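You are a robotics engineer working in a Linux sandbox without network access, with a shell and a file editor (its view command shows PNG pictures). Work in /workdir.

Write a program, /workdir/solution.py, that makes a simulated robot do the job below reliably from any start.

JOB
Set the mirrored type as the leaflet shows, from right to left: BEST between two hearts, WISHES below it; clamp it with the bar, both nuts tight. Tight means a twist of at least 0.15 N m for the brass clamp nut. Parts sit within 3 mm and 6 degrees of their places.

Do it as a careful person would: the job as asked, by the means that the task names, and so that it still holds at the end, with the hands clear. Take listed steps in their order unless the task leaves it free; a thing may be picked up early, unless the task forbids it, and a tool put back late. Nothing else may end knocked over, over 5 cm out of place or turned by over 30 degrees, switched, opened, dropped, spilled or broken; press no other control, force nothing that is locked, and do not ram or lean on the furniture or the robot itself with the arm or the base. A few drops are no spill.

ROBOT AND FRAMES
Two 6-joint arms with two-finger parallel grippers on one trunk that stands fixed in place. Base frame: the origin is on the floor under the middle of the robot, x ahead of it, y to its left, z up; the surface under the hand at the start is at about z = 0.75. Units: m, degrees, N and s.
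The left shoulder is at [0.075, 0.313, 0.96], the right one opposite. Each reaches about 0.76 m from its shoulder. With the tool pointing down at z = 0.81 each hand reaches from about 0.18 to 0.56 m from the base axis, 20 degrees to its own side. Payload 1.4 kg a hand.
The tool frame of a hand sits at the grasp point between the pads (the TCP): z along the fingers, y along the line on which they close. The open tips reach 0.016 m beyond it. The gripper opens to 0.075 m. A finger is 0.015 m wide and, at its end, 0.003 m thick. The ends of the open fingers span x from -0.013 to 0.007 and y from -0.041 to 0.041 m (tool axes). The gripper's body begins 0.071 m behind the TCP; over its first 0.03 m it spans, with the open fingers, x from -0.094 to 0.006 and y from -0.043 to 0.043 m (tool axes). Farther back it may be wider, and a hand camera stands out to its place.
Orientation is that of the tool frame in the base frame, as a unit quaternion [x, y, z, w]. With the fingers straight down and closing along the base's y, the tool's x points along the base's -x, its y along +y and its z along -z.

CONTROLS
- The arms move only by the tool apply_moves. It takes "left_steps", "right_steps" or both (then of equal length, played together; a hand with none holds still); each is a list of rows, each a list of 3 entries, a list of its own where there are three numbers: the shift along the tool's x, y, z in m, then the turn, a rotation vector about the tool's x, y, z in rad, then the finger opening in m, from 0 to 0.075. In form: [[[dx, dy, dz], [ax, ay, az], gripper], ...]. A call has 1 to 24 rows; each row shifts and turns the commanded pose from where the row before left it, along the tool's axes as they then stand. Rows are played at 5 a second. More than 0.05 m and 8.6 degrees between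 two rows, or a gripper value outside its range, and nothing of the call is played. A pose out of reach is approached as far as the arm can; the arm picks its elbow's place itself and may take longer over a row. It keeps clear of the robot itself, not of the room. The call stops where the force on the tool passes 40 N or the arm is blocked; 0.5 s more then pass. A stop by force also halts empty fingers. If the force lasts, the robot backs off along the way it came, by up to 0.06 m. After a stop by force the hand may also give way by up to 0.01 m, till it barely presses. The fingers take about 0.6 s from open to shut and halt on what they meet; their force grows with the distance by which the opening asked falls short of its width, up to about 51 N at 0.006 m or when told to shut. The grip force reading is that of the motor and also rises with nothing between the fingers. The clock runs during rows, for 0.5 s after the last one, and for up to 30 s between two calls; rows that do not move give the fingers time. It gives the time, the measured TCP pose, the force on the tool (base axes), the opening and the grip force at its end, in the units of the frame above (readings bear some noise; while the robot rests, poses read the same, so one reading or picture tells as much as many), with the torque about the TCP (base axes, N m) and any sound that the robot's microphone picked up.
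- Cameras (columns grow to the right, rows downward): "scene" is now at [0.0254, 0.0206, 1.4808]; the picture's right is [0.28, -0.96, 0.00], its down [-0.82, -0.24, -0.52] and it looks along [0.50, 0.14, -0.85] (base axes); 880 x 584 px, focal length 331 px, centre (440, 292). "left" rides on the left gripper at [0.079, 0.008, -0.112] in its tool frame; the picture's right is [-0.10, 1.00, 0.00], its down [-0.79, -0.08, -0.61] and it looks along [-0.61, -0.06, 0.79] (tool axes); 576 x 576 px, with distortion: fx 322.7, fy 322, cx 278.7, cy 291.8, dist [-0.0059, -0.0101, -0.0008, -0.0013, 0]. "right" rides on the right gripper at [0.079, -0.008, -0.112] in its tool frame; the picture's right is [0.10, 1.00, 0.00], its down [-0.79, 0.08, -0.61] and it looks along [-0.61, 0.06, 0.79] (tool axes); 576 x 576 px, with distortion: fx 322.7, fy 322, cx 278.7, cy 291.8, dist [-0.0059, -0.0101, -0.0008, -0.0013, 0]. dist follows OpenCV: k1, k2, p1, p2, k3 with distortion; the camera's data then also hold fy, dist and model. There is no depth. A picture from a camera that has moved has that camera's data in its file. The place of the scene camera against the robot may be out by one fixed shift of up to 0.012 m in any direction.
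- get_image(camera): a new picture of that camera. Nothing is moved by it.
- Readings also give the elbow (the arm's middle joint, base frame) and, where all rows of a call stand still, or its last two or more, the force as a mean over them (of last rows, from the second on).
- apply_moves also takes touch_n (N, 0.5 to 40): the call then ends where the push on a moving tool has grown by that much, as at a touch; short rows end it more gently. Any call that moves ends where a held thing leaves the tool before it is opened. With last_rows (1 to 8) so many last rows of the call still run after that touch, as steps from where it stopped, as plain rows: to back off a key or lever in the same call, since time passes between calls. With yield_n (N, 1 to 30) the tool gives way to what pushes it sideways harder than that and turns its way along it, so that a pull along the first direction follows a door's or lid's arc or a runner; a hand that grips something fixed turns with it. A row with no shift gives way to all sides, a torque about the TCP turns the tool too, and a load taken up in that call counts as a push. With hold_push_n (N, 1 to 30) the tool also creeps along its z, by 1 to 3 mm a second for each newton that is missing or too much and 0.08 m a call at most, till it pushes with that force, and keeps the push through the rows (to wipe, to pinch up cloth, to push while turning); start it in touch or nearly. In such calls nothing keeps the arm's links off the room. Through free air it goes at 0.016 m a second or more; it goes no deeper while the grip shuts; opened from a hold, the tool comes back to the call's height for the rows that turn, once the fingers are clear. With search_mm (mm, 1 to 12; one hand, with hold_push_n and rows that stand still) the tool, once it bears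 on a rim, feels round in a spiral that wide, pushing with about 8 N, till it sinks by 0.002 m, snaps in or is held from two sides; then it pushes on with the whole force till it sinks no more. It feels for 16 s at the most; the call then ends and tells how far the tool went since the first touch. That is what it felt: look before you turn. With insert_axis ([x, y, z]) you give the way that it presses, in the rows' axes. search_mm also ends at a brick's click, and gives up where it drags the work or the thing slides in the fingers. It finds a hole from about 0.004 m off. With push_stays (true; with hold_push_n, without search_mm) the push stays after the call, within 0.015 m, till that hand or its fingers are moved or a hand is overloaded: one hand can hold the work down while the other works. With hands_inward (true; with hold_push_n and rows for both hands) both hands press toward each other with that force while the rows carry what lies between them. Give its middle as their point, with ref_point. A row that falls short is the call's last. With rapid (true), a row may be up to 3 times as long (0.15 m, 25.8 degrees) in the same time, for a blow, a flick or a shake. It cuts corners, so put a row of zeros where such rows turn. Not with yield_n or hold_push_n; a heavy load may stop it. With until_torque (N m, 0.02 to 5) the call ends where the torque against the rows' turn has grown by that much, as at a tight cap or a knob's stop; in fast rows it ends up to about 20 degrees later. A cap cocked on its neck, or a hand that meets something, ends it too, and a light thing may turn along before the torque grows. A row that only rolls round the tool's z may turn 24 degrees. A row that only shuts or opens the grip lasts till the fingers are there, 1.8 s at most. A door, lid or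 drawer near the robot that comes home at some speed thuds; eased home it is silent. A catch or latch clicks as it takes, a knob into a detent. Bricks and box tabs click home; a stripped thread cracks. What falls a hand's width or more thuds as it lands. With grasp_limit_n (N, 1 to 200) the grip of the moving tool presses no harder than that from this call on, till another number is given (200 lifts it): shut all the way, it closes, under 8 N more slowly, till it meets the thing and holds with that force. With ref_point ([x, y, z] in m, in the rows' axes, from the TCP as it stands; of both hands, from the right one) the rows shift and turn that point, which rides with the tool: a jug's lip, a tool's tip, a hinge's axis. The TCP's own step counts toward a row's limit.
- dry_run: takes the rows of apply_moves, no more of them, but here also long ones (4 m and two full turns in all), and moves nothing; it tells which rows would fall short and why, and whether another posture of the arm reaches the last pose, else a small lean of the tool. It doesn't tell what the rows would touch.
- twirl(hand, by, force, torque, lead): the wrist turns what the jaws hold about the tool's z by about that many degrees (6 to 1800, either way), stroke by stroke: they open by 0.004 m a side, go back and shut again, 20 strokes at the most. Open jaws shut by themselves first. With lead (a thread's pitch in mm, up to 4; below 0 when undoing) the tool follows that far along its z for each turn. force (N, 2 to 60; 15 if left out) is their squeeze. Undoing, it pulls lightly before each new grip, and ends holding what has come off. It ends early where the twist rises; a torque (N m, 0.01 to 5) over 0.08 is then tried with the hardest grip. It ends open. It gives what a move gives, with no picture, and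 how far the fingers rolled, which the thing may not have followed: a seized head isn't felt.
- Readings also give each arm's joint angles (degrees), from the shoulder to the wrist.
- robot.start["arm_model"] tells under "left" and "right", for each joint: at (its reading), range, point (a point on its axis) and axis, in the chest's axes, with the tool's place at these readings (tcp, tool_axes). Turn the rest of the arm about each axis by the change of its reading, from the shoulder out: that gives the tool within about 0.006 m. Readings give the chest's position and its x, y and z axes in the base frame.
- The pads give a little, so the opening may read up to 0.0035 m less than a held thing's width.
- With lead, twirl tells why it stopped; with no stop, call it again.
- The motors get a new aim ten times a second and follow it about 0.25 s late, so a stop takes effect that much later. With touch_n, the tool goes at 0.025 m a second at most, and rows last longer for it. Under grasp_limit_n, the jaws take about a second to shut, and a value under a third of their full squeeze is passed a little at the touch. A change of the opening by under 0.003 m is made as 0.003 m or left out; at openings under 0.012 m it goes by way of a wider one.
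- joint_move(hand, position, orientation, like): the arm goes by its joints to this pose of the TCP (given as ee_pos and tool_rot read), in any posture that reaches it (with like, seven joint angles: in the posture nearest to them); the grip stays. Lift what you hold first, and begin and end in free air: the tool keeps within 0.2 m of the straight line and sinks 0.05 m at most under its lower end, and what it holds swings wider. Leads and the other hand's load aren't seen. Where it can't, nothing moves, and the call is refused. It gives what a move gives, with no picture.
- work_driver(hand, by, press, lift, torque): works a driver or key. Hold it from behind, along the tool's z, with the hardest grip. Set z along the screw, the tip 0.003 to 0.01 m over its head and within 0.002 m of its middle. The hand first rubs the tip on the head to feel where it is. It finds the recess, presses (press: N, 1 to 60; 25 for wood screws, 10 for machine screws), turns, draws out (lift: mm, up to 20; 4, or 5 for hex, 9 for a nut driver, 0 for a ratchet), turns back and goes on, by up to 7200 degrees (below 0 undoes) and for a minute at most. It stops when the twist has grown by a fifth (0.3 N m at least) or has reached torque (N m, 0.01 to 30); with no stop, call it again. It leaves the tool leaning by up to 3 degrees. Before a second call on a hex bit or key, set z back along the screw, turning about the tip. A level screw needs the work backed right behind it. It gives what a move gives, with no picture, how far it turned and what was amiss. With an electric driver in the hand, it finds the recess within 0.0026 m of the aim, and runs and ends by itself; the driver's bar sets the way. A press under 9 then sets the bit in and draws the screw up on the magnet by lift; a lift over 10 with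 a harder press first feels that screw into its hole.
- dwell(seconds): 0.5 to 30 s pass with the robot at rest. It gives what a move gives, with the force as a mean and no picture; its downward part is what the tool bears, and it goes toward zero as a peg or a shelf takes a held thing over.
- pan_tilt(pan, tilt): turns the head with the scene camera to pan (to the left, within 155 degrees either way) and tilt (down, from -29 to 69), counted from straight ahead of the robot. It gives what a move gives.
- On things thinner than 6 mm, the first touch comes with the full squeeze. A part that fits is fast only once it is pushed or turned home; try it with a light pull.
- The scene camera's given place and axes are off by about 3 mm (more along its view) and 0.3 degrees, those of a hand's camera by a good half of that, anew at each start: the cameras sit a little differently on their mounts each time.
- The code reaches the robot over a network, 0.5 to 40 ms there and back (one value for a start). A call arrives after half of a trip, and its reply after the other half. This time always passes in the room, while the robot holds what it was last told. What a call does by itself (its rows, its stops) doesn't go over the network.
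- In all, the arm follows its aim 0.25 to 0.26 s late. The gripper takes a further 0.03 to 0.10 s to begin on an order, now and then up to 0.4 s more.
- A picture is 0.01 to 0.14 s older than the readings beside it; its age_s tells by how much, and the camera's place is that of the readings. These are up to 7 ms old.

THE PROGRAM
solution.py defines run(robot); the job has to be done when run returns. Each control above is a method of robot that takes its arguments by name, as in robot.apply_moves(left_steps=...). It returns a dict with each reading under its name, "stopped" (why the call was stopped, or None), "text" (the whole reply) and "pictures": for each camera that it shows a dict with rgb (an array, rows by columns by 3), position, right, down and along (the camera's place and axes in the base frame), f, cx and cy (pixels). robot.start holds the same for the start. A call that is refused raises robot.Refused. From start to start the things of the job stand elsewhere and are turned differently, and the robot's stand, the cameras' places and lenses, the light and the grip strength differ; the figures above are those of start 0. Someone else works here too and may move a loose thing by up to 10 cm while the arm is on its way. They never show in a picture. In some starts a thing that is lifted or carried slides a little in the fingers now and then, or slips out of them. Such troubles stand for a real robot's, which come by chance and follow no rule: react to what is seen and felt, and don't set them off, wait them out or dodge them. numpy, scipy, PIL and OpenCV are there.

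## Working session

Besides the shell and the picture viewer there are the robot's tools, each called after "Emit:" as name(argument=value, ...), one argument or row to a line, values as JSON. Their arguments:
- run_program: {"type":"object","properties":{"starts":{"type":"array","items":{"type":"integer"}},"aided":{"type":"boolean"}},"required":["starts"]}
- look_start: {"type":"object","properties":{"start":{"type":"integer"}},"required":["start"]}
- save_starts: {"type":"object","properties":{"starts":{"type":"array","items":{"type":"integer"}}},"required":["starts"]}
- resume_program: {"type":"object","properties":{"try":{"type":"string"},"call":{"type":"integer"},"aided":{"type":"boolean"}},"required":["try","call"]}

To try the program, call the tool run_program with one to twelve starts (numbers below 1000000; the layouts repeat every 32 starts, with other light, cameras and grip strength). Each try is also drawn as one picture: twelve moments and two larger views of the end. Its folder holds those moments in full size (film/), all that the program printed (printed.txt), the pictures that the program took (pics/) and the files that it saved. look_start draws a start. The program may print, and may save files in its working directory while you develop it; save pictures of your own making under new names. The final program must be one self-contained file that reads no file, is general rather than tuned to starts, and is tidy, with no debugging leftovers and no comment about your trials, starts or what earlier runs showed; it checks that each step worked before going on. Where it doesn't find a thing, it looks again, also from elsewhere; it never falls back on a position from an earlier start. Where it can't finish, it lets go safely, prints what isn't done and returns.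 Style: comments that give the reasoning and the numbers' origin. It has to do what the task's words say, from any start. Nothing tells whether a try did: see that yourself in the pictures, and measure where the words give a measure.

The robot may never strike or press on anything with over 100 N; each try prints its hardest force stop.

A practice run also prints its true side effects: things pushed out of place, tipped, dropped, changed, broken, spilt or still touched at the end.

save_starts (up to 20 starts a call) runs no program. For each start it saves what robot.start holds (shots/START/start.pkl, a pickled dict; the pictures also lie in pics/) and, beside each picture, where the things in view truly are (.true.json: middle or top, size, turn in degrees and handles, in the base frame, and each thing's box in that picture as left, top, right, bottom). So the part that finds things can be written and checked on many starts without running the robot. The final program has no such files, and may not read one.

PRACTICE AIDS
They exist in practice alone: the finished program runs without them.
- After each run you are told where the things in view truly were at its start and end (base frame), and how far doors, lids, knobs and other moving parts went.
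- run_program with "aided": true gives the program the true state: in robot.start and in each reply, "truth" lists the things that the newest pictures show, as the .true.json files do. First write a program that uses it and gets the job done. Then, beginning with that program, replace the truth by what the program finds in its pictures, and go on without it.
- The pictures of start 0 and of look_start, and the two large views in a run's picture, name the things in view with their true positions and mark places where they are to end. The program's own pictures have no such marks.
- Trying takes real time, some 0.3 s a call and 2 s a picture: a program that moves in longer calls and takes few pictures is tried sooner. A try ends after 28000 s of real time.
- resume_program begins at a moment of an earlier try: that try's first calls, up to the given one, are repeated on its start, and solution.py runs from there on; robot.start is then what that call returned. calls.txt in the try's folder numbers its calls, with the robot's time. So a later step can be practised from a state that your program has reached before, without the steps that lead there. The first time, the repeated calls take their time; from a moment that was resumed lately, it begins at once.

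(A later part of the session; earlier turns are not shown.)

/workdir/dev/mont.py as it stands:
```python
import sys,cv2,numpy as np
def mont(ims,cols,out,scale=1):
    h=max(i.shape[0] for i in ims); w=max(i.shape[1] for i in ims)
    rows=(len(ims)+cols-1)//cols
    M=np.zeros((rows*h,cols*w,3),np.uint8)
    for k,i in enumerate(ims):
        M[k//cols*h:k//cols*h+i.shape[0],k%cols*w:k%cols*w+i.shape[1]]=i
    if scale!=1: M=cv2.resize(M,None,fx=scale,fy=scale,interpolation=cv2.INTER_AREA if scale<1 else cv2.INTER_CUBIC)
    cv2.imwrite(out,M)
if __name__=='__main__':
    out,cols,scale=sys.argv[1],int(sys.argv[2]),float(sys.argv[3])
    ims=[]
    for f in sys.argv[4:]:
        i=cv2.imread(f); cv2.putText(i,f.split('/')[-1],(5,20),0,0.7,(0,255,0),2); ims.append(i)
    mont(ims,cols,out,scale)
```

```bash
cd /workdir; cat src/y_job.py src/z_run.py src/l_handle.py
```

```text
# ---------------------------------------------------------------- the job

class Missing(Failure):
    """A part hasn't turned up in any search."""


def anywhere(part):
    """The costs of going home for a part that only has to get out of the way."""
    return np.zeros((len(HANDS),) + GRIPS[type(part)].costs.shape)


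class Job:
    def __init__(self, robot):
        self.robot, self.world = robot, None
        self.hands = [Hand(robot, name) for name in HANDS]
        self.busy = None
        self.unsure = False                   # whether something has gone wrong since the studs were seen
        self.searches = 0                     # of the whole desk
        self.tried = collections.Counter()    # how often a hand has taken a block to a pocket

    def use(self, hand):
        """Only one arm is over the desk's middle at a time."""
        for other in self.hands:
            if other is not hand:
                other.park(self.world)
        if hand is not None and hand is not self.busy:
            hand.reply = max((one.reply for one in self.hands), key=lambda reply: reply["clock"])
            hand.resync()
        self.busy = hand

    def prepare(self):
        for hand in self.hands:
            hand.play(hand.swing(hand.q, hand.joints(hand.parking)[0]))
            hand.parked = True
        self.world = World(find_chase(self.robot))
        for hand in self.hands:
            self.use(hand)
            calibrate(hand, self.world)

    def look_at(self, spots, most):
        """Views of these spots, each taken with the arm on its side."""
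        views, middle = [], self.world.chase[1, 3] / 2
        self.world.unseen = placed(self.world.chase, [box((-250, -420, -50), (190, 420, 22))])
        try:
            for hand in sorted(self.hands, key=lambda h: h.parked):
                own = spots[(spots[:, 1] - middle) * hand.side >= 0]
                if len(own) > 0.2 * len(spots):
                    self.use(hand)
                    hand.tag = 'survey'
                    views += look_over(hand, self.world, own, most=most)
        finally:
            self.world.unseen = []
        return views

    def search(self, spots, most=12):
        found = discover(self.look_at(spots, most), self.world, spots)
        dbg('   found', [(p.name, '%.2f' % p.merit, ((inv(self.world.chase) @ p.pose)[:2, 3] * 1000).round().astype(int).tolist()) for p in found])
        return found

    def search_desk(self):
        """The first search leaves out the chase, and each one the leaflet."""
        spots = desk_grid(self.world.chase, (-0.23, 0.16), (-0.39, 0.39))
        x, y, _ = apply(inv(self.world.chase), spots).T
        self.searches += 1
        self.search(spots[((x < 0.11) | (y < 0.17)) & ((np.abs(x) > 0.06) | (np.abs(y) > 0.13) | (self.searches > 1))])

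    def search_near(self, point):
        """Someone may have moved a thing by 10 cm, and a dropped one rolls about as far."""
        x, y, _ = apply(inv(self.world.chase), point)
        self.search(desk_grid(self.world.chase, (max(x - 0.12, -0.24), min(x + 0.12, 0.17)), (y - 0.12, y + 0.12)), most=5)

    def loose(self, kind, glyph=None):
        """The parts that may be the wanted one: unread blocks are stood up till the letter shows.
        Where there is none, or only a doubtful one, the desk is searched again."""
        while True:
            parts = [part for part in self.world.parts if isinstance(part, kind) and not part.home]
            sure = [part for part in parts if part.merit > 0.45]
            for some in (sure, parts)[:1 + (self.searches > 3)]:
                wanted = [part for part in some if part.glyph == glyph] or [part for part in some if part.glyph is None]
                if wanted:
                    return wanted
            if self.searches > 5:
                raise Missing(f"no {glyph or kind.__name__.lower()} was found")
            self.search_desk()

    def search_bar(self):
        """The head's camera shows roughly where it is, and a hand's camera how it lies."""
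        for pan, tilt in HEAD_AIMS:
            self.use(None)
            self.robot.pan_tilt(pan=pan, tilt=tilt)
            overview = View(self.robot.get_image(camera="scene")["pictures"]["scene"])
            ends = spot_bar(overview, self.world)
            # Each end may lie on the desk, on the board, on the rests or on the type.
            options = [[overview.on_plane(end, CHASE_Z + z * MM) for z in (0, -17, -8, 28)] for end in ends]
            bar = fit_bar(self.look_at(np.linspace(options[0][0], options[1][0], 9), 4), self.world,
                          [bar_between(a, b) for a, b in itertools.product(*options)])
            dbg('   bar %.2f' % bar.merit, (inv(self.world.chase) @ bar.pose)[:3, 3] * 1000, bar.pose[:3, 1], bar.pose[:3, 2])
            if bar.merit > 0.5:
                self.world.parts.append(bar)
                return bar
        raise Failure("the bar was not found")

    def recover(self, failure):
        """Frees the busy hand and finds out where the part in question is now."""
        hand, lost, where, self.unsure = self.busy, None, None, True
        over_chase = hand is not None and self.world.floor(hand.pose[:3, 3]) > BOARD_Z
        if isinstance(failure, Lost):
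            lost, where = failure.part, failure.part.pose[:3, 3]
            self.world.parts.remove(lost)
            self.world.doubts.append(lost.pose)
        if hand is not None:
            if hand.part is not None and not hand.holding:
                lost, where, hand.part = hand.part, hand.pose[:3, 3], None
            if hand.part is None and hand.gap == 0:
                hand.play([max(hand.opening, 0.02) + SLACK])
            if hand.pose[2, 3] < CHASE_Z + 0.06:
                hand.go(lifted(hand.aim, HOVER), shift=0.015)
            if hand.part is not None:
                put_down(set_aside(hand, self.world), self.world)
        if over_chase:      # blocks may have been pushed out of their pockets, or something may lie there
            self.proofread()
            self.search(apply(self.world.chase, POCKETS), 4)
        if lost is not None and not isinstance(lost, Bar):
            self.search_near(where)

    def attempt(self, step, moves, failures=8):
        """Repeats a step till it reports that it is done, or has had so many moves or failures."""
        for _ in range(moves):
            try:
                if step():
                    return
            except Changed as changed:
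                dbg('   changed:', changed)
            except Failure as failure:
                failures -= 1
                if failures < 0 or isinstance(failure, Missing):
                    raise
                for _ in range(3):
                    dbg('   FAIL:', failure)
                    try:
                        self.recover(failure)
                        break
                    except Failure as again:
                        failure = again
        raise Failure("it took too many moves")

    def bring(self, parts, homing, direct=True):
        """Makes the best next move with one of these parts. Returns the hand if it now holds the part
        ready to go home, or None after a stopover."""
        moves = [(plan(self.hands, self.world, part, homing(part), direct), part) for part in parts]
        move, part = min(moves, key=lambda m: m[0].cost + 10 * max(0.0, 0.65 - m[1].merit))
        if not np.isfinite(move.cost):
            raise Lost(part, "is out of reach")
        C = self.world.chase
        dbg('##', part.name, move.hand.name, 'cost %.2f' % move.cost, 'at', ((inv(C) @ part.pose)[:3, 3] * 1000).round(), 'up', part.pose[2, :3], 'z', (part.pose @ move.approach)[2, :3], 'w %.1f' % (move.width * 1000), 'home' if move.stopover is None else ('stop', ((inv(C) @ move.stopover)[:2, 3] * 1000).round(), move.release[2, :3]), 't=%d' % max(h.reply['clock'] for h in self.hands))
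        self.use(move.hand)
        move.hand.tag = 'take'
        take(move, self.world, part)
        dbg('   took %.2f' % part.merit, (inv(move.hand.grip) @ move.grip)[:3, 3] * 1000, '%.1f' % angle(move.hand.grip, move.grip), move.hand.opening)
        if move.stopover is None:
            return move.hand
        move.hand.tag = 'put'
        put_down(move, self.world)
        dbg('   put', part.name, '%.2f' % part.merit, (part.pose - move.stopover)[:3, 3] * 1000, '%.1f' % angle(part.pose, move.stopover))
        return None

    # ---- the steps; each call makes one move and tells whether the step is done

    def fetch(self):
        """Parts behind the board can't be reached past the set type, so they come to the front first."""
        later = copy.copy(self.world)
        later.behind = later.behind + [one for k in range(12) for one in placed(later.chase @ seat(k), Block.shape)]
        for part in self.world.parts:
            wanted = not isinstance(part, Bar) and part.glyph in TEXT + [None] and part.merit > 0.6
            if wanted and apply(inv(later.chase), part.pose[:3, 3])[0] > CHASE_HALF[0]:
                now, then = (grip_costs(self.hands, world, part, part.pose).min() for world in (self.world, later))
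                if np.isfinite(now) and then > now + 0.3:
                    self.bring([part], anywhere, direct=False)
                    return False
        return True

    def clear(self):
        """Takes off the chase what has fallen onto it or has left its pocket."""
        for part in self.world.parts:
            place = apply(inv(self.world.chase), part.pose[:3, 3])
            if not part.home and not isinstance(part, Bar) and (np.abs(place[:2]) < CHASE_HALF).all():
                self.bring([part], anywhere, direct=False)
                return False
        return True

    def fill(self):
        """Sets the first block that is missing; in the end all are looked over once more."""
        if not self.clear():
            return False
        empty = [k for k in range(12) if k not in self.world.type]
        if not empty:
            return self.proofread()
        k = empty[0]
        tried = np.array([1.5 * self.tried[hand, k] for hand in self.hands]).reshape(-1, 1, 1, 1)
        hand = self.bring(self.loose(Block, TEXT[k]), lambda part: setting_costs(self.hands, self.world, part, k) + tried)
        if hand is not None:
            hand.tag = 'set%d' % k
            self.tried[hand, k] += 1
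            set_block(hand, self.world, k)
            hand.tag = 'proof'
            hand.travel(shifted(hand.aim, 0.015 * EZ - 0.11 * EX), self.world)
            misses = type_misses(aligned([hand.look()], self.world, hand), self.world)
            dbg('   SET', k, truth_of(hand, self.world.chase, k))
            if k not in misses or max(misses.values()) > LETTER_PLAY:
                self.proofread()
            checkpoint(self, 'fill%d' % k)
        return False

    def proofread(self):
        """Looks at the type from several sides, and tells whether all of it sits in its pockets.
        A block that doesn't is loose again."""
        world = self.world
        views = aligned(self.look_at(apply(world.chase, POCKETS)[list(world.type)], 4), world, self.busy) if world.type else []
        doubtful = [world.type[k] for k, miss in type_misses(views, world).items() if miss > LETTER_PLAY]
        for block in doubtful:
            block.home = False
        for block in doubtful:
            block.merit = find_displaced(views, world, block)
            home = world.seen @ seat(block.pocket)
            dbg('   displaced', block.name, block.pocket, '%.2f' % block.merit, (inv(home) @ block.pose)[:3, 3] * 1000, np.degrees(rotvec((inv(home) @ block.pose)[:3, :3])))
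        gone = [block for block in doubtful if block.merit <= 0.5]
        world.parts = [part for part in world.parts if part not in gone]
        if gone:
            self.search_near(np.mean([block.pose[:3, 3] for block in gone], 0))
        return all(block.home for block in doubtful)

    def clamp(self):
        bar = next((part for part in self.world.parts if isinstance(part, Bar)), None) or self.search_bar()
        if bar.home:
            return self.check_bar(bar)
        costs = []
        for _ in range(2):
            bar.pose = bar.pose @ OTHER_END
            costs.append((grip_costs(self.hands, self.world, bar, bar.pose) + laying_costs(self.hands, self.world, bar)).min())
        bar.pose = bar.pose @ OTHER_END if costs[0] < costs[1] else bar.pose
        hand = self.bring([bar], lambda part: laying_costs(self.hands, self.world, part))
        if hand is not None:
            hand.tag = 'bar'
            lay_bar(hand, self.world)
        return False

    def check_bar(self, bar):
        """An end that has stayed on its stud's tip lies 19 mm too high."""
        self.world.parts.remove(bar)
        views = self.look_at(apply(self.world.chase, [[0, y * STUD_Y, 0] for y in (-1, -0.8, 0.8, 1)]), 2)
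        starts = [self.world.chase @ over_studs(side, BAR_SEAT, tilt) for side, tilt in ((1, 0), (1, 5), (-1, 5))]
        seen = fit_bar(views, self.world, starts)
        ends = apply(inv(self.world.chase) @ seen.pose, [NEAR_HOLE, apply(OTHER_END, NEAR_HOLE)]) / MM
        dbg('   bar check %.2f' % seen.merit, ends.ravel(), truth(self.busy, 'bar'))
        if seen.merit > 0.4 and ends[:, 2].max() < BAR_SEAT + 8 and np.abs(np.abs(ends[:, :2]) - [0, STUD_Y / MM]).max() < 5:
            self.world.parts.append(bar)
            return True
        if seen.merit > 0.5:
            self.world.parts.append(seen)
        return False

    def nut_on(self, side):
        """The nut on this stud, if any. A nut that has left the fingers may well sit on its thread."""
        stud = self.world.chase @ on_stud(side, NUT_CAUGHT)
        near = [part for part in self.world.parts if isinstance(part, Nut) and distance(part.pose, stud) < 0.03]
        known = next((nut for nut in near if nut.home), None)
        if known is not None or not self.unsure:
            return known
        views = aligned(self.look_at(apply(stud, ring(15, 1, 6)[:, :3]), 3), self.world, self.busy)
        if not views:
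            raise Failure("the stud couldn't be seen")
        nut = see_nut(views, self.world, side)
        if nut is not None:
            self.world.parts = [part for part in self.world.parts if part not in near] + [nut]
        return nut

    def screw(self, side, tight):
        """One nut alone would lever the bar up on the other side, so the first is only run down at first."""
        nut = self.nut_on(side)
        if nut is not None and not nut.home:
            self.bring([nut], anywhere, direct=False)
            return False
        self.unsure = False
        if nut is None:
            hand = self.bring(self.loose(Nut), lambda part: starting_costs(self.hands, self.world, part, side))
            if hand is not None:
                hand.tag = 'nut'
                start_nut(hand, self.world, side)
            return False
        hand, grip, length = choose_strokes(self.hands, self.world, nut)
        dbg('## turn', side, hand.name, length, grip[:3, 2], grip[:3, 3] * 1000, 't=%d' % max(h.reply['clock'] for h in self.hands))
        self.use(hand)
        hand.tag = 'turn'
        nut.height = max(nut.height, NUT_SEAT - 1)
        twist = turn_nut(hand, self.world, nut, grip, length, NUT_SEAT + (-3 if tight else 0.4))
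        if twist > 0.8 * TIGHT or (not tight and nut.height < NUT_SEAT + 0.5):
            return True
        raise Lost(nut, "doesn't get tight")

    # ---- the job's parts

    def survey(self):
        self.search_bar()
        self.search_desk()
        self.attempt(self.fetch, 14)

    def set_type(self):
        self.attempt(self.fill, 90, 25)

    def lay_bar(self):
        self.attempt(self.clamp, 20)

    def tighten(self):
        for side, tight in ((-1, False), (1, True), (-1, True)):
            self.attempt(lambda: self.screw(side, tight), 20)

    def finish(self):
        """Puts down what is still held and takes both hands out of the way."""
        if self.world is not None:
            if self.busy is not None and (self.busy.part is not None or self.busy.gap == 0):
                self.recover(None)
            self.use(None)
def run(robot):
    job = Job(robot)
    steps = [("finding the chase", job.prepare), ("finding the parts", job.survey), ("setting the type", job.set_type),
             ("laying the bar", job.lay_bar), ("tightening the nuts", job.tighten)]
    try:
        while steps:
            steps[0][1]()
            steps.pop(0)
        print("The type is set and clamped, and both nuts are tight.")
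    except (Failure, robot.Refused) as failure:
        print(f"Not done: {', '.join(name for name, _ in steps)} ({failure}).")
    try:
        job.finish()
    except (Failure, robot.Refused) as failure:
        print(f"Not done: clearing the hands ({failure}).")
# ---------------------------------------------------------------- taking and putting down

HELD_MERIT = 0.5      # the support from which a held part counts as seen; most have 0.6 to 0.8


class Changed(Failure):
    """A part isn't where or what it was thought to be, so the plan is made anew."""


class Lost(Failure):
    """A part has to be looked for anew."""

    def __init__(self, part, why="isn't where it should be"):
        super().__init__(f"the {part.name} {why}")
        self.part = part


def check_place(view, world, part, reach=0.014):
    """Finds the part anew in a close view. Returns the support."""
    trace(view)
    moves = np.column_stack([square(reach, 1 * MM), np.zeros(len(square(reach, 1 * MM)))])
    poses = np.array([pose(about(EZ, turn) @ part.pose[:3, :3], part.pose[:3, 3]) for turn in range(-15, 16, 5)])
    scores = sweep([view], type(part), poses, moves) - 0.04 * np.linalg.norm(moves, axis=1) / reach
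    starts = [part.pose] + [shifted(poses[k], moves[scores[k].argmax()]) for k in np.argsort(-scores.max(1))[:3]]
    if isinstance(part, Bar):      # its long edges fit as well after it has been moved lengthwise
        starts.append(slid([view], part.pose, 110))
    trials = []
    for start in starts:
        trial = copy.copy(part)
        trial.pose = start
        # One view tells little about the range; the height is known better from what the part lies on.
        trials.append((refine(trial, [view], loose(3 - 2.2 * np.abs(start[2, :3]), 2 + 4 * np.abs(start[2, :3]))), trial))
    merit, trial = max(trials, key=lambda t: t[0])
    if merit > 0.5:
        part.pose, part.glyph, part.evidence, part.merit = settled(trial, world), trial.glyph, trial.evidence, merit
    return merit


def descend(hand, T, gap=None, heights=(0.025, 0.012, 0.0)):
    for height in heights:
        hand.steer(lifted(T, height), gap)


def take(move, world, part):
    hand, before, glyph = move.hand, part.pose, part.glyph
    hand.travel(lifted(before @ move.approach, HOVER), world, min(OPEN, move.width + 0.035))
    part.screens = world.type_boxes
    if check_place(hand.look(), world, part) < 0.5:
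        raise Lost(part)
    if isinstance(part, Nut):      # keep the grip's heading, whatever the turn of the fitted frame
        spins = np.array([part.pose @ pose(about(EZ, turn)) for turn in range(0, 360, 3)])
        part.pose = spins[np.argmin([angle(spin, before) for spin in spins])]
    T = part.pose @ move.approach
    spare = world.clearance(np.array([T, lifted(T, 0.015)]), move.width + SLACK, [part]).min()
    if (part.glyph != glyph or angle(before, part.pose) > 12 or distance(before, part.pose) > 0.02
            or hand.room(T) < 4 or spare < -1.5 * MM):
        raise Changed(f"the {part.name} lies otherwise than it seemed")
    descend(hand, T, move.width + SLACK)
    if distance(hand.pose, T) > 3 * MM:
        hand.steer(T)
    off = inv(T) @ hand.pose
    dbg('   reached', off[:3, 3] * 1000)
    if distance(hand.pose, T) > 4 * MM:      # the fingers have come down on something
        raise Lost(part)
    hand.play([0.0] * 3)
    if isinstance(part, Block) and move.width + 2.5 * MM < hand.opening < 2 * FOOT_HALF * MM:
        # They have caught its foot. The joints' friction eats about half of this rise.
        hand.play([move.width + SLACK] * 2 + hand.line(hand.aim, lifted(hand.aim, 7 * MM), 0.003))
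        off = inv(T) @ hand.pose
        dbg('   foot; again', off[:3, 3] * 1000)
        hand.play([0.0] * 3)
    if not -4 * MM < hand.opening - move.width < 2.5 * MM:
        dbg('   opening', hand.opening)
        let_go(hand, max(move.width, hand.opening))
        raise Lost(part)
    # The fingers centre the part and turn it square to them; the rest stays as it was reached.
    hand.grip = move.grip @ pose(rotation(rotvec(off[:3, :3]) * EY), off[:3, 3] * [1, 0, 1])
    hand.part, hand.width, hand.felt, part.screens = part, move.width, False, ()
    world.parts.remove(part)
    hand.go(lifted(hand.aim, HOVER), shift=0.02)
    check_held(hand, hand.look(), world)


def check_held(hand, view, world):
    """Fits the grip to the view, and returns the support. Between the flat pads a part may slide by
    some millimetres, but it keeps its turn, which one picture tells far worse than the taking did."""
    part, grip = copy.copy(hand.part), hand.grip
    if not hand.holding:
        raise Failure(f"the {part.name} has slipped out of the {hand.name} hand")
    view = copy.copy(view)
    view.free, view.nearness = np.ones_like(view.free), None
    trace(view)
    half = hand.width / MM / 2
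    fingers = placed(view.tool, [box((-60, side * (half + 0.3), -60), (6.5, side * (half + 9), 16)) for side in (-1, 1)])
    part.pose, part.screens = view.tool @ inv(grip), fingers + world.type_boxes
    eye = apply(inv(part.pose), view.camera[:3, 3])
    across = unit(np.cross(grip[:3, 1], eye - apply(grip, 0.01 * EZ)))
    axes = np.stack([across, grip[:3, 1], np.cross(across, grip[:3, 1])], 1)      # the last one toward the camera
    edges = part.edges(eye)
    if len(edges) < 25:
        return 0.0
    moves = square(9, 0.4)
    moves = moves[np.abs(moves[:, 1]) < 3]
    places = apply(part.pose, moves @ axes[:, :2].T * MM)
    shifts = np.rint(view.project(places) - view.project(part.pose[:3, 3])).astype(int)
    scores = nearness(view, apply(part.pose, edges[:, :3]), edges[:, 3:6] @ part.pose[:3, :3].T, shifts).mean(0) / 255
    part.pose = pose(part.pose[:3, :3], places[np.argmax(scores - np.abs(moves) @ [0.004, 0.01])])
    part.pose = fit_pose([view], part.edges, part.pose, loose((1, 1, 0.01 if hand.felt else 2), 0.01), (3, 2, 2), axes=axes)[0]
    merit = support(part, [view])
    if merit > HELD_MERIT:
        hand.grip = inv(part.pose) @ view.tool
    return merit


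def feel_range(hand, over):
    """A part that lands so many mm too high has slid in the fingers along the camera's sight, which
    a picture hardly shows. Landings scatter by 0.7 mm."""
    if over > 1.5:
        sight = unit(TIP * EZ - hand.mount[:3, 3])
        hand.grip, hand.felt = hand.grip @ pose(pos=-sight * min(over / max(-hand.pose[2, :3] @ sight, 0.4), 8) * MM), True
        dbg('   felt', over)


def let_go(hand, width, slack=SLACK):
    """Takes the load off the arm, opens and rises."""
    hand.go(hand.biased(hand.pose))
    hand.play([], width + slack)
    hand.part = None
    hand.go(lifted(hand.aim, HOVER), shift=0.015)


def set_aside(hand, world):
    """A move that puts what the hand holds down on the desk in any stance."""
    places, costs = stopovers(world, hand.part)
    tools = places @ hand.grip
    costs = costs + strain(hand, tools)
    near = np.flatnonzero(np.isfinite(costs))
    # Where the fingers stick out under the part, they come down on the desk before it does.
    for height in (3 * MM, 8 * MM) if len(near) else ():
        total = costs[near] + crowding(world, lifted(tools[near], height), hand.width + SLACK, hand.part)
        if np.isfinite(total.min()):
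            return Move(total.min(), hand, hand.grip, hand.grip, hand.width, *places[[near[total.argmin()]] * 2])
    raise Failure(f"there is no place to put the {hand.part.name} down")


def put_down(move, world):
    hand, part = move.hand, move.hand.part
    hand.travel(lifted(move.release @ hand.grip, HOVER), world)
    check_held(hand, hand.look(), world)
    T = move.release @ hand.grip
    descend(hand, T, heights=(0.025, 0.012, 0.003))
    hand.play([hand.bearing(T, T[:3, 3], -push * EZ) for push in (0, 1.5, 2.5)])
    part.pose = move.stopover
    world.parts.append(part)
    let_go(hand, move.width)
    hand.play([], min(OPEN, move.width + 0.035))
    if check_place(hand.look(), world, part) < 0.5:
        raise Lost(part)
```

```bash
cd /workdir; cat dev/show.py dev/lib.py dev/devlog.py dev/x_main.py; grep -n "FAIL\|STOP\|felt\|see nut\|displaced" runs/032_start*/dev.txt | cut -c1-220
```

```text
from lib import *
# show.py run i,j,k [crop]  -> /tmp/a.png ; without indices lists tags
R=load_views(sys.argv[1])
if len(sys.argv)<3:
    last=None
    for i,r in enumerate(R):
        if (r['tag'],r['hand'])!=last: print(i,r['tag'],r['hand'][0],end=' | ');last=(r['tag'],r['hand'])
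    print(len(R));sys.exit()
idx=[]
for a in sys.argv[2].split(','):
    idx+=list(range(int(a.split(':')[0]),int(a.split(':')[1]))) if ':' in a else [int(a)]
mode=sys.argv[3] if len(sys.argv)>3 else 'top'
ims=[]
for i in idx:
    r=R[i];v=mkview(r);s=2 if mode=='zoom' else 1;im=canvas(v,s)
    for kind,T,glyph in r.get('parts',[]) if mode!='raw' else []:
        p=globals()[kind](T);p.glyph=glyph;E=p.edges(apply(inv(T),v.camera[:3,3]));P=apply(T,E[:,:3])
        if (apply(inv(v.camera),P)[:,2]>.03).all(): dots(im,v,P[v.sees(v.project(P),1)|(s==2)],(0,255,0),s,0)
    im=im[130*2:330*2,180*2:380*2] if mode=='zoom' else cv2.resize(im[:390],None,fx=.7,fy=.7,interpolation=cv2.INTER_AREA)
    cv2.putText(im,'%d %s'%(i,r['tag']),(3,14),0,.5,(0,255,255),1);ims.append(im)
while len(ims)%4 and len(ims)>4: ims.append(0*ims[0])
cv2.imwrite('/tmp/a.png',np.vstack([np.hstack(ims[k:k+4]) for k in range(0,len(ims),4)]))
import glob as _g
for _f in sorted(_g.glob('/workdir/src/*.py')): exec(compile(open(_f).read(),_f,'exec'))
import pickle,json,sys,time,glob,os
from mont import mont
np.set_printoptions(precision=2,suppress=True,linewidth=170)
def load_views(run):
    out=[]
    with open(glob.glob(f'/workdir/runs/{run}/views.pkl')[0],'rb') as f:
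        while True:
            try: out.append(pickle.load(f))
            except EOFError: return out
def mkview(r):
    g=r['given']
    rgb=cv2.imdecode(r['png'],1)[...,::-1].copy()
    v=View(dict(rgb=rgb,f=r['focal'][0],fy=r['focal'][1],cx=r['centre'][0]+.5,cy=r['centre'][1]+.5,dist=r['dist'],right=g[:3,0],down=g[:3,1],along=g[:3,2],position=g[:3,3]),BODY_ROW);v.camera=r['camera'];v.rgb=rgb[:400]
    v.tool=r['tool'];v.q=r['q'];v.rec=r
    hide_hand(v,r['gap'])
    return v
def canvas(v,s=2): return cv2.resize(v.rgb[...,::-1],None,fx=s,fy=s,interpolation=cv2.INTER_CUBIC)
def dots(im,v,P,col=(0,255,0),s=2,r=1):
    for p in v.project(P).reshape(-1,2): cv2.circle(im,tuple(np.rint((p+.5)*s-.5).astype(int).tolist()),r,col,-1) if r else im.__setitem__(tuple(np.clip(np.rint((p[::-1]+.5)*s-.5).astype(int),0,np.array(im.shape[:2])-1)),col)
    return im
def load_all(path):
    out=[]
    with open(path,'rb') as f:
        while True:
            try: out.append(pickle.load(f))
            except EOFError: return out
CH=np.array([(.455,.04),(.505,.04),(.505,-.01),(.505,-.11),(.505,.09),(.455,.09),(.555,-.06)])
def dataset(run):
    R=load_views(run);C=pickle.load(open(f'/workdir/runs/{run}/C.pkl','rb'))['C']
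    off=np.append(C[:2,3]-CH[np.argmin(np.linalg.norm(CH-C[:2,3],axis=1))],0)
    T={}
    s=int(run.split('start')[1])%32
    ts=[t for c in ('scene','left','right') for t in json.load(open(f'/workdir/shots/{s}/pics/000_{c}.true.json'))['things']]+[t for r in R for t in r['truth'] or []]
    for t in ts:
        if 'size' in t and ('block' in t['name'] or 'nut' in t['name']):
            t=dict(t);t['p']=np.array(t['centre'])+off;t['short']=t['name'].replace(' type block','').replace('letter ','').replace('brass clamp ','')
            if not any(u['name']==t['name'] and np.linalg.norm(u['p']-t['p'])<.004 for u in T.values()): T[len(T)]=t
    return [r for r in R if r['tag']=='survey'],C,list(T.values())
SURVEYS=['014_start%d'%s for s in (0,1,2,3,4,5,6,7,8,10,13,14)]
def dbg(*a): pass
import pickle, builtins
_LOG=[];_JOB=[]
_TXT=open('dev.txt','w',buffering=1)
def dbg(*a):
    with np.printoptions(precision=2,suppress=True,linewidth=200): print(*a,file=_TXT)
_look=Hand.look
_vinit=View.__init__;_RGB=[None]
def _vi(self,p,*a): _vinit(self,p,*a);_RGB[0]=np.asarray(p['rgb'])
View.__init__=_vi
def _logged_look(self,*a,**k):
    v=_look(self,*a,**k)
    v.index=len(_LOG)
    rec=dict(hand=self.name,camera=v.camera.copy(),tool=v.tool.copy(),given=v.given,q=v.q,gap=self.opening,errors=self.errors.copy(),mount=self.mount,focal=v.focal,centre=v.centre,dist=v.dist,tag=getattr(self,'tag',''),clock=self.reply['clock'],truth=self.reply.get('truth'))
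    if _JOB: rec['parts']=[(type(p).__name__,p.pose.copy(),p.glyph) for p in _JOB[0].world.parts]+([(type(self.part).__name__,v.tool@inv(self.grip),self.part.glyph)] if self.part is not None else [])
    if _JOB: rec['seen']=_JOB[0].world.seen
    rec['grip']=self.grip if self.part is not None else None;rec['width']=self.width
    _LOG.append(None)
    rec['png']=cv2.imencode('.png',_RGB[0][:400,:,::-1],[cv2.IMWRITE_PNG_COMPRESSION,1])[1]
    with open('views.pkl','ab') as f: pickle.dump(rec,f)
    rec.pop('png')
    return v
Hand.look=_logged_look
import os
def dev_job(robot):
    job=Job(robot);H,C=dev_setup(robot,{h.name:h for h in job.hands});job.world=World(C);_JOB.append(job)
    return job
def dev_setup(robot,H=None):
    """calibration cached per start"""
    key='/workdir/dev/cache/%s.pkl'%'_'.join('%.4f'%x for x in list(robot.start['pictures']['left']['position'])+list(robot.start['pictures']['scene']['position']))
    H=H or {n:Hand(robot,n) for n in HANDS}
    for h in H.values(): h.play(h.swing(h.q,h.joints(h.parking)[0]));h.parked=True
    if os.path.exists(key):
        C,st=pickle.load(open(key,'rb'))
        for n in HANDS: H[n].errors,H[n].samples=st[n];H[n].margin=TRAVEL_MARGIN
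    else:
        C=find_chase(robot)
        for h in H.values(): h.tag='calib'; calibrate(h,World(C)); h.park(World(C)); h.tag=''; dbg(h.name,len(h.samples),np.degrees(h.errors[:6]),h.errors[6:9]*1000,np.degrees(h.errors[9:12]),h.errors[12:15]*1000)
        pickle.dump((C,{n:(H[n].errors,H[n].samples) for n in HANDS}),open('cache_'+os.path.basename(key),'wb'))
    pickle.dump(dict(C=C),open('C.pkl','wb'))
    return H,C
_play=Hand.play
def _logged_play(self,*a,**k):
    r=_play(self,*a,**k)
    with open('moves.pkl','ab') as f: pickle.dump(dict(hand=self.name,q=self.q,cmd=inverse(self.name,self.command)[0],F=self.reply[self.name+'_ft_force'],M=self.reply[self.name+'_ft_torque'],stopped=self.reply["stopped"],tag=getattr(self,'tag',''),clock=self.reply['clock'],gap=self.opening),f)
    return r
Hand.play=_logged_play

CH=np.array([(.455,.04),(.505,.04),(.505,-.01),(.505,-.11),(.505,.09),(.455,.09),(.555,-.06)])
def true_chase(C): return np.append(CH[np.argmin(np.linalg.norm(CH-C[:2,3],axis=1))],CHASE_Z)
def truth_of(hand,C,k,reach=.015):
    P=true_chase(C)+POCKETS[k]+[0,0,.009]
    tr=[t for t in hand.reply.get('truth') or [] if 'block' in t['name'] and 'centre' in t and np.linalg.norm(np.array(t['centre'])-P)<reach]
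    return [(t['name'].split()[-3],((np.array(t['centre'])-P)*1000).round().astype(int).tolist(),t['tilt'],t['yaw']) for t in tr]
def note(hand,tag,chase,k):
    rel=inv(chase)@hand.pose@inv(hand.grip)
    tr=[t for t in truth_of(hand,chase,k,.04) if np.linalg.norm(np.array(t[1])-(rel[:3,3]-seat(k)[:3,3])*1000)<9]
    dbg('   '+tag.ljust(6),((apply(rel,CORNER)-POCKETS[k]-CORNER*[1,1,0])*1000).round(1),'rot',np.degrees(rotvec(rel[:3,:3])).round(1),*[('err',(np.array(t[1])-(rel[:3,3]-seat(k)[:3,3])*1000).round(1).tolist(),t[1:]) for t in tr])

import types
def truth(hand,word):
    c=true_chase(_JOB[0].world.chase)
    return [(((np.array(t['centre'])-c)*1000).round().astype(int).tolist(),t['tilt'],t['yaw']) for t in hand.reply.get('truth') or [] if word in t['name'] and 'centre' in t]

def checkpoint(job,name):
    st=dict(hands=[{k:v for k,v in h.__dict__.items() if k not in('robot','blank','part','reply')}|dict(part=None if h.part is None else (type(h.part).__name__,h.part.__dict__)) for h in job.hands],
            parts=[(type(p).__name__,p.__dict__) for p in job.world.parts],searches=job.searches,name=name,C=job.world.chase,seen=job.world.seen,clock=max(h.reply['clock'] for h in job.hands),
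            start={'pictures':{h.name:dict(f=h.blank.focal[0],fy=h.blank.focal[1],cx=h.blank.centre[0]+.5,cy=h.blank.centre[1]+.5,dist=h.blank.dist,right=h.blank.given[:3,0],down=h.blank.given[:3,1],along=h.blank.given[:3,2],position=h.blank.given[:3,3]) for h in job.hands},
                   **{h.name+'_ee_pos':h.blank.tool[:3,3] for h in job.hands},**{h.name+'_tool_rot':Rotation.from_matrix(h.blank.tool[:3,:3]).as_quat() for h in job.hands}})
    pickle.dump(st,open('cp_%s.pkl'%name,'wb'));dbg('CHECKPOINT',name,'t=%.1f'%st['clock'])
def dev_restore(robot,force=None):
    import glob
    best=None
    for f in sorted(glob.glob('/workdir/runs/*/cp_*.pkl')):
        st=pickle.load(open(f,'rb'))
        if abs(st['clock']-robot.start['clock'])<.3 and all(np.linalg.norm(h['command'][:3,3]-robot.start[h['name']+'_ee_pos'])<.02 for h in st['hands']): best=st;dbg('restored',f)
    st=pickle.load(open(force,'rb')) if force else best
    for p in st['start']['pictures'].values(): p.setdefault('rgb',np.zeros((576,576,3),np.uint8))
    job=Job(types.SimpleNamespace(start=st['start']));job.robot=robot
    def mk(kind,d):
        p=globals()[kind](None);p.__dict__.update(d);return p
    W=job.world=World(st['C']);W.seen=st['seen'];W.parts=[mk(*p) for p in st['parts']]
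    pickle.dump(dict(C=st['C']),open('C.pkl','wb'))
    for h,d in zip(job.hands,st['hands']):
        h.__dict__.update(d);h.robot=robot;h.reply=robot.start;h.part=None if d['part'] is None else mk(*d['part'])
        if not h.parked: job.busy=h
    job.searches=st.get('searches',1);job.stage=st.get('name')
    _JOB.append(job);return job
import traceback
def _prepare(self):
    H,C=dev_setup(self.robot,{h.name:h for h in self.hands});self.world=World(C);_JOB.append(self)
Job.prepare=_prepare
def _with_cp(name,label):
    f=getattr(Job,name)
    def g(self,*a):
        r=f(self,*a)
        if r is not False: checkpoint(self,label+''.join(str(x) for x in a))
        return r
    setattr(Job,name,g)
for _n,_l in (('survey','survey'),('set_type','type'),('lay_bar','bar'),('screw','screw')): _with_cp(_n,_l)
_run=run
_print=print
def run(robot):
    global print
    print=lambda *a,**k: _print(*a,**k) if k else (_print(*a),_print('>>',*a,file=_TXT))
    try:
        if robot.start['clock']>1:
            job=dev_restore(robot);st=job.stage
            try:
                if st.startswith(('survey','fill')): job.set_type()
                if st.startswith(('survey','fill','type')): job.lay_bar()
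                job.tighten();print('DONE')
            except Failure as e: print('GAVE UP',e)
            job.finish()
        else: _run(robot)
    except Exception: dbg(traceback.format_exc());raise
runs/032_start18/dev.txt:39:   FAIL: the E block isn't where it should be
runs/032_start18/dev.txt:108:   FAIL: the heart block isn't where it should be
runs/032_start20/dev.txt:76:   STOP stopped in row 3 (left hand): the held thing left the tool; the commanded pose is now the measured one [0.0, -0.03, 0.0] 
runs/032_start20/dev.txt:77:   FAIL: the left hand was stopped: stopped in row 3 (left hand): the held thing left the tool; the commanded pose is now the measured one
runs/032_start20/dev.txt:239:   see nut ['0.00', '0.00', '0.00', '0.00'] 13.6 [ 0.   -0.02  1.  ] True
runs/032_start23/dev.txt:79:   FAIL: something was in the way of the S block
runs/032_start23/dev.txt:260:   see nut ['0.36', '0.31', '0.27', '0.00'] 12.9 [-0.01 -0.    1.  ] True
runs/032_start25/dev.txt:54:   FAIL: the S block isn't where it should be
runs/032_start25/dev.txt:241:   see nut ['0.31', '0.23', '0.00', '0.00'] 14.0 [-0. -0.  1.] True
runs/032_start26/dev.txt:229:   felt 2.800049302502252
runs/032_start27/dev.txt:105:   FAIL: the block isn't where it should be
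runs/032_start27/dev.txt:257:   see nut ['0.33', '0.29', '0.00', '0.00'] 13.5 [-0.03 -0.06  1.  ] True
runs/032_start28/dev.txt:71:   FAIL: the T block isn't where it should be
runs/032_start28/dev.txt:130:   FAIL: the I block isn't where it should be
runs/032_start28/dev.txt:243:   see nut ['0.00', '0.00', '0.00', '0.00'] 14.1 [-0.03  0.    1.  ] True
runs/032_start29/dev.txt:43:   FAIL: the E block isn't where it should be
runs/032_start29/dev.txt:241:   see nut ['0.00', '0.00', '0.00', '0.00'] 13.0 [-0.02 -0.01  1.  ] True
runs/032_start29/dev.txt:345:   STOP a pose was out of its reach [-0.02, -0.01, 0.04] clock: 1130.3
runs/032_start29/dev.txt:355:   FAIL: the left hand was stopped: a pose was out of its reach
runs/032_start29/dev.txt:371:   STOP a pose was out of its reach [-0.01, -0.01, 0.02] clock: 1188.6
runs/032_start29/dev.txt:381:   FAIL: the left hand was stopped: a pose was out of its reach
runs/032_start29/dev.txt:395:   STOP stopped in row 1 (left hand): the held thing left the tool; the commanded pose is now the measured one [-0.03, 0.01, 0.04] 
runs/032_start29/dev.txt:396:   FAIL: the left hand was stopped: stopped in row 1 (left hand): the held thing left the tool; the commanded pose is now the measured one
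runs/032_start29/dev.txt:411:   STOP stopped in row 2 (left hand): the held thing left the tool; the commanded pose is now the measured one [0.02, -0.04, 0.01] 
runs/032_start29/dev.txt:412:   FAIL: the left hand was stopped: stopped in row 2 (left hand): the held thing left the tool; the commanded pose is now the measured one
runs/032_start29/dev.txt:427:   STOP stopped in row 2 (left hand): the held thing left the tool; the commanded pose is now the measured one [0.01, -0.05, -0.02] 
runs/032_start29/dev.txt:428:   FAIL: the left hand was stopped: stopped in row 2 (left hand): the held thing left the tool; the commanded pose is now the measured one
runs/032_start29/dev.txt:443:   STOP stopped in row 2 (left hand): the held thing left the tool; the commanded pose is now the measured one [-0.01, 0.02, 0.02] 
runs/032_start29/dev.txt:444:   FAIL: the left hand was stopped: stopped in row 2 (left hand): the held thing left the tool; the commanded pose is now the measured one
runs/032_start31/dev.txt:43:   displaced B block 1 0.00 [-0.   -0.04 -0.61] [-0.11 -0.07  0.28]
runs/032_start31/dev.txt:44:   STOP stopped in row 5 (right hand): the held thing left the tool; the commanded pose is now the measured one [0.01, 0.0, -0.02] 
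runs/032_start31/dev.txt:62:   FAIL: the block isn't where it should be
runs/032_start31/dev.txt:208:   FAIL: the H block isn't where it should be
runs/032_start31/dev.txt:281:   see nut ['0.32', '0.26', '0.00', '0.00'] 12.7 [-0.    0.02  1.  ] True
runs/032_start31/dev.txt:318:   felt 1.5151464493708602
```

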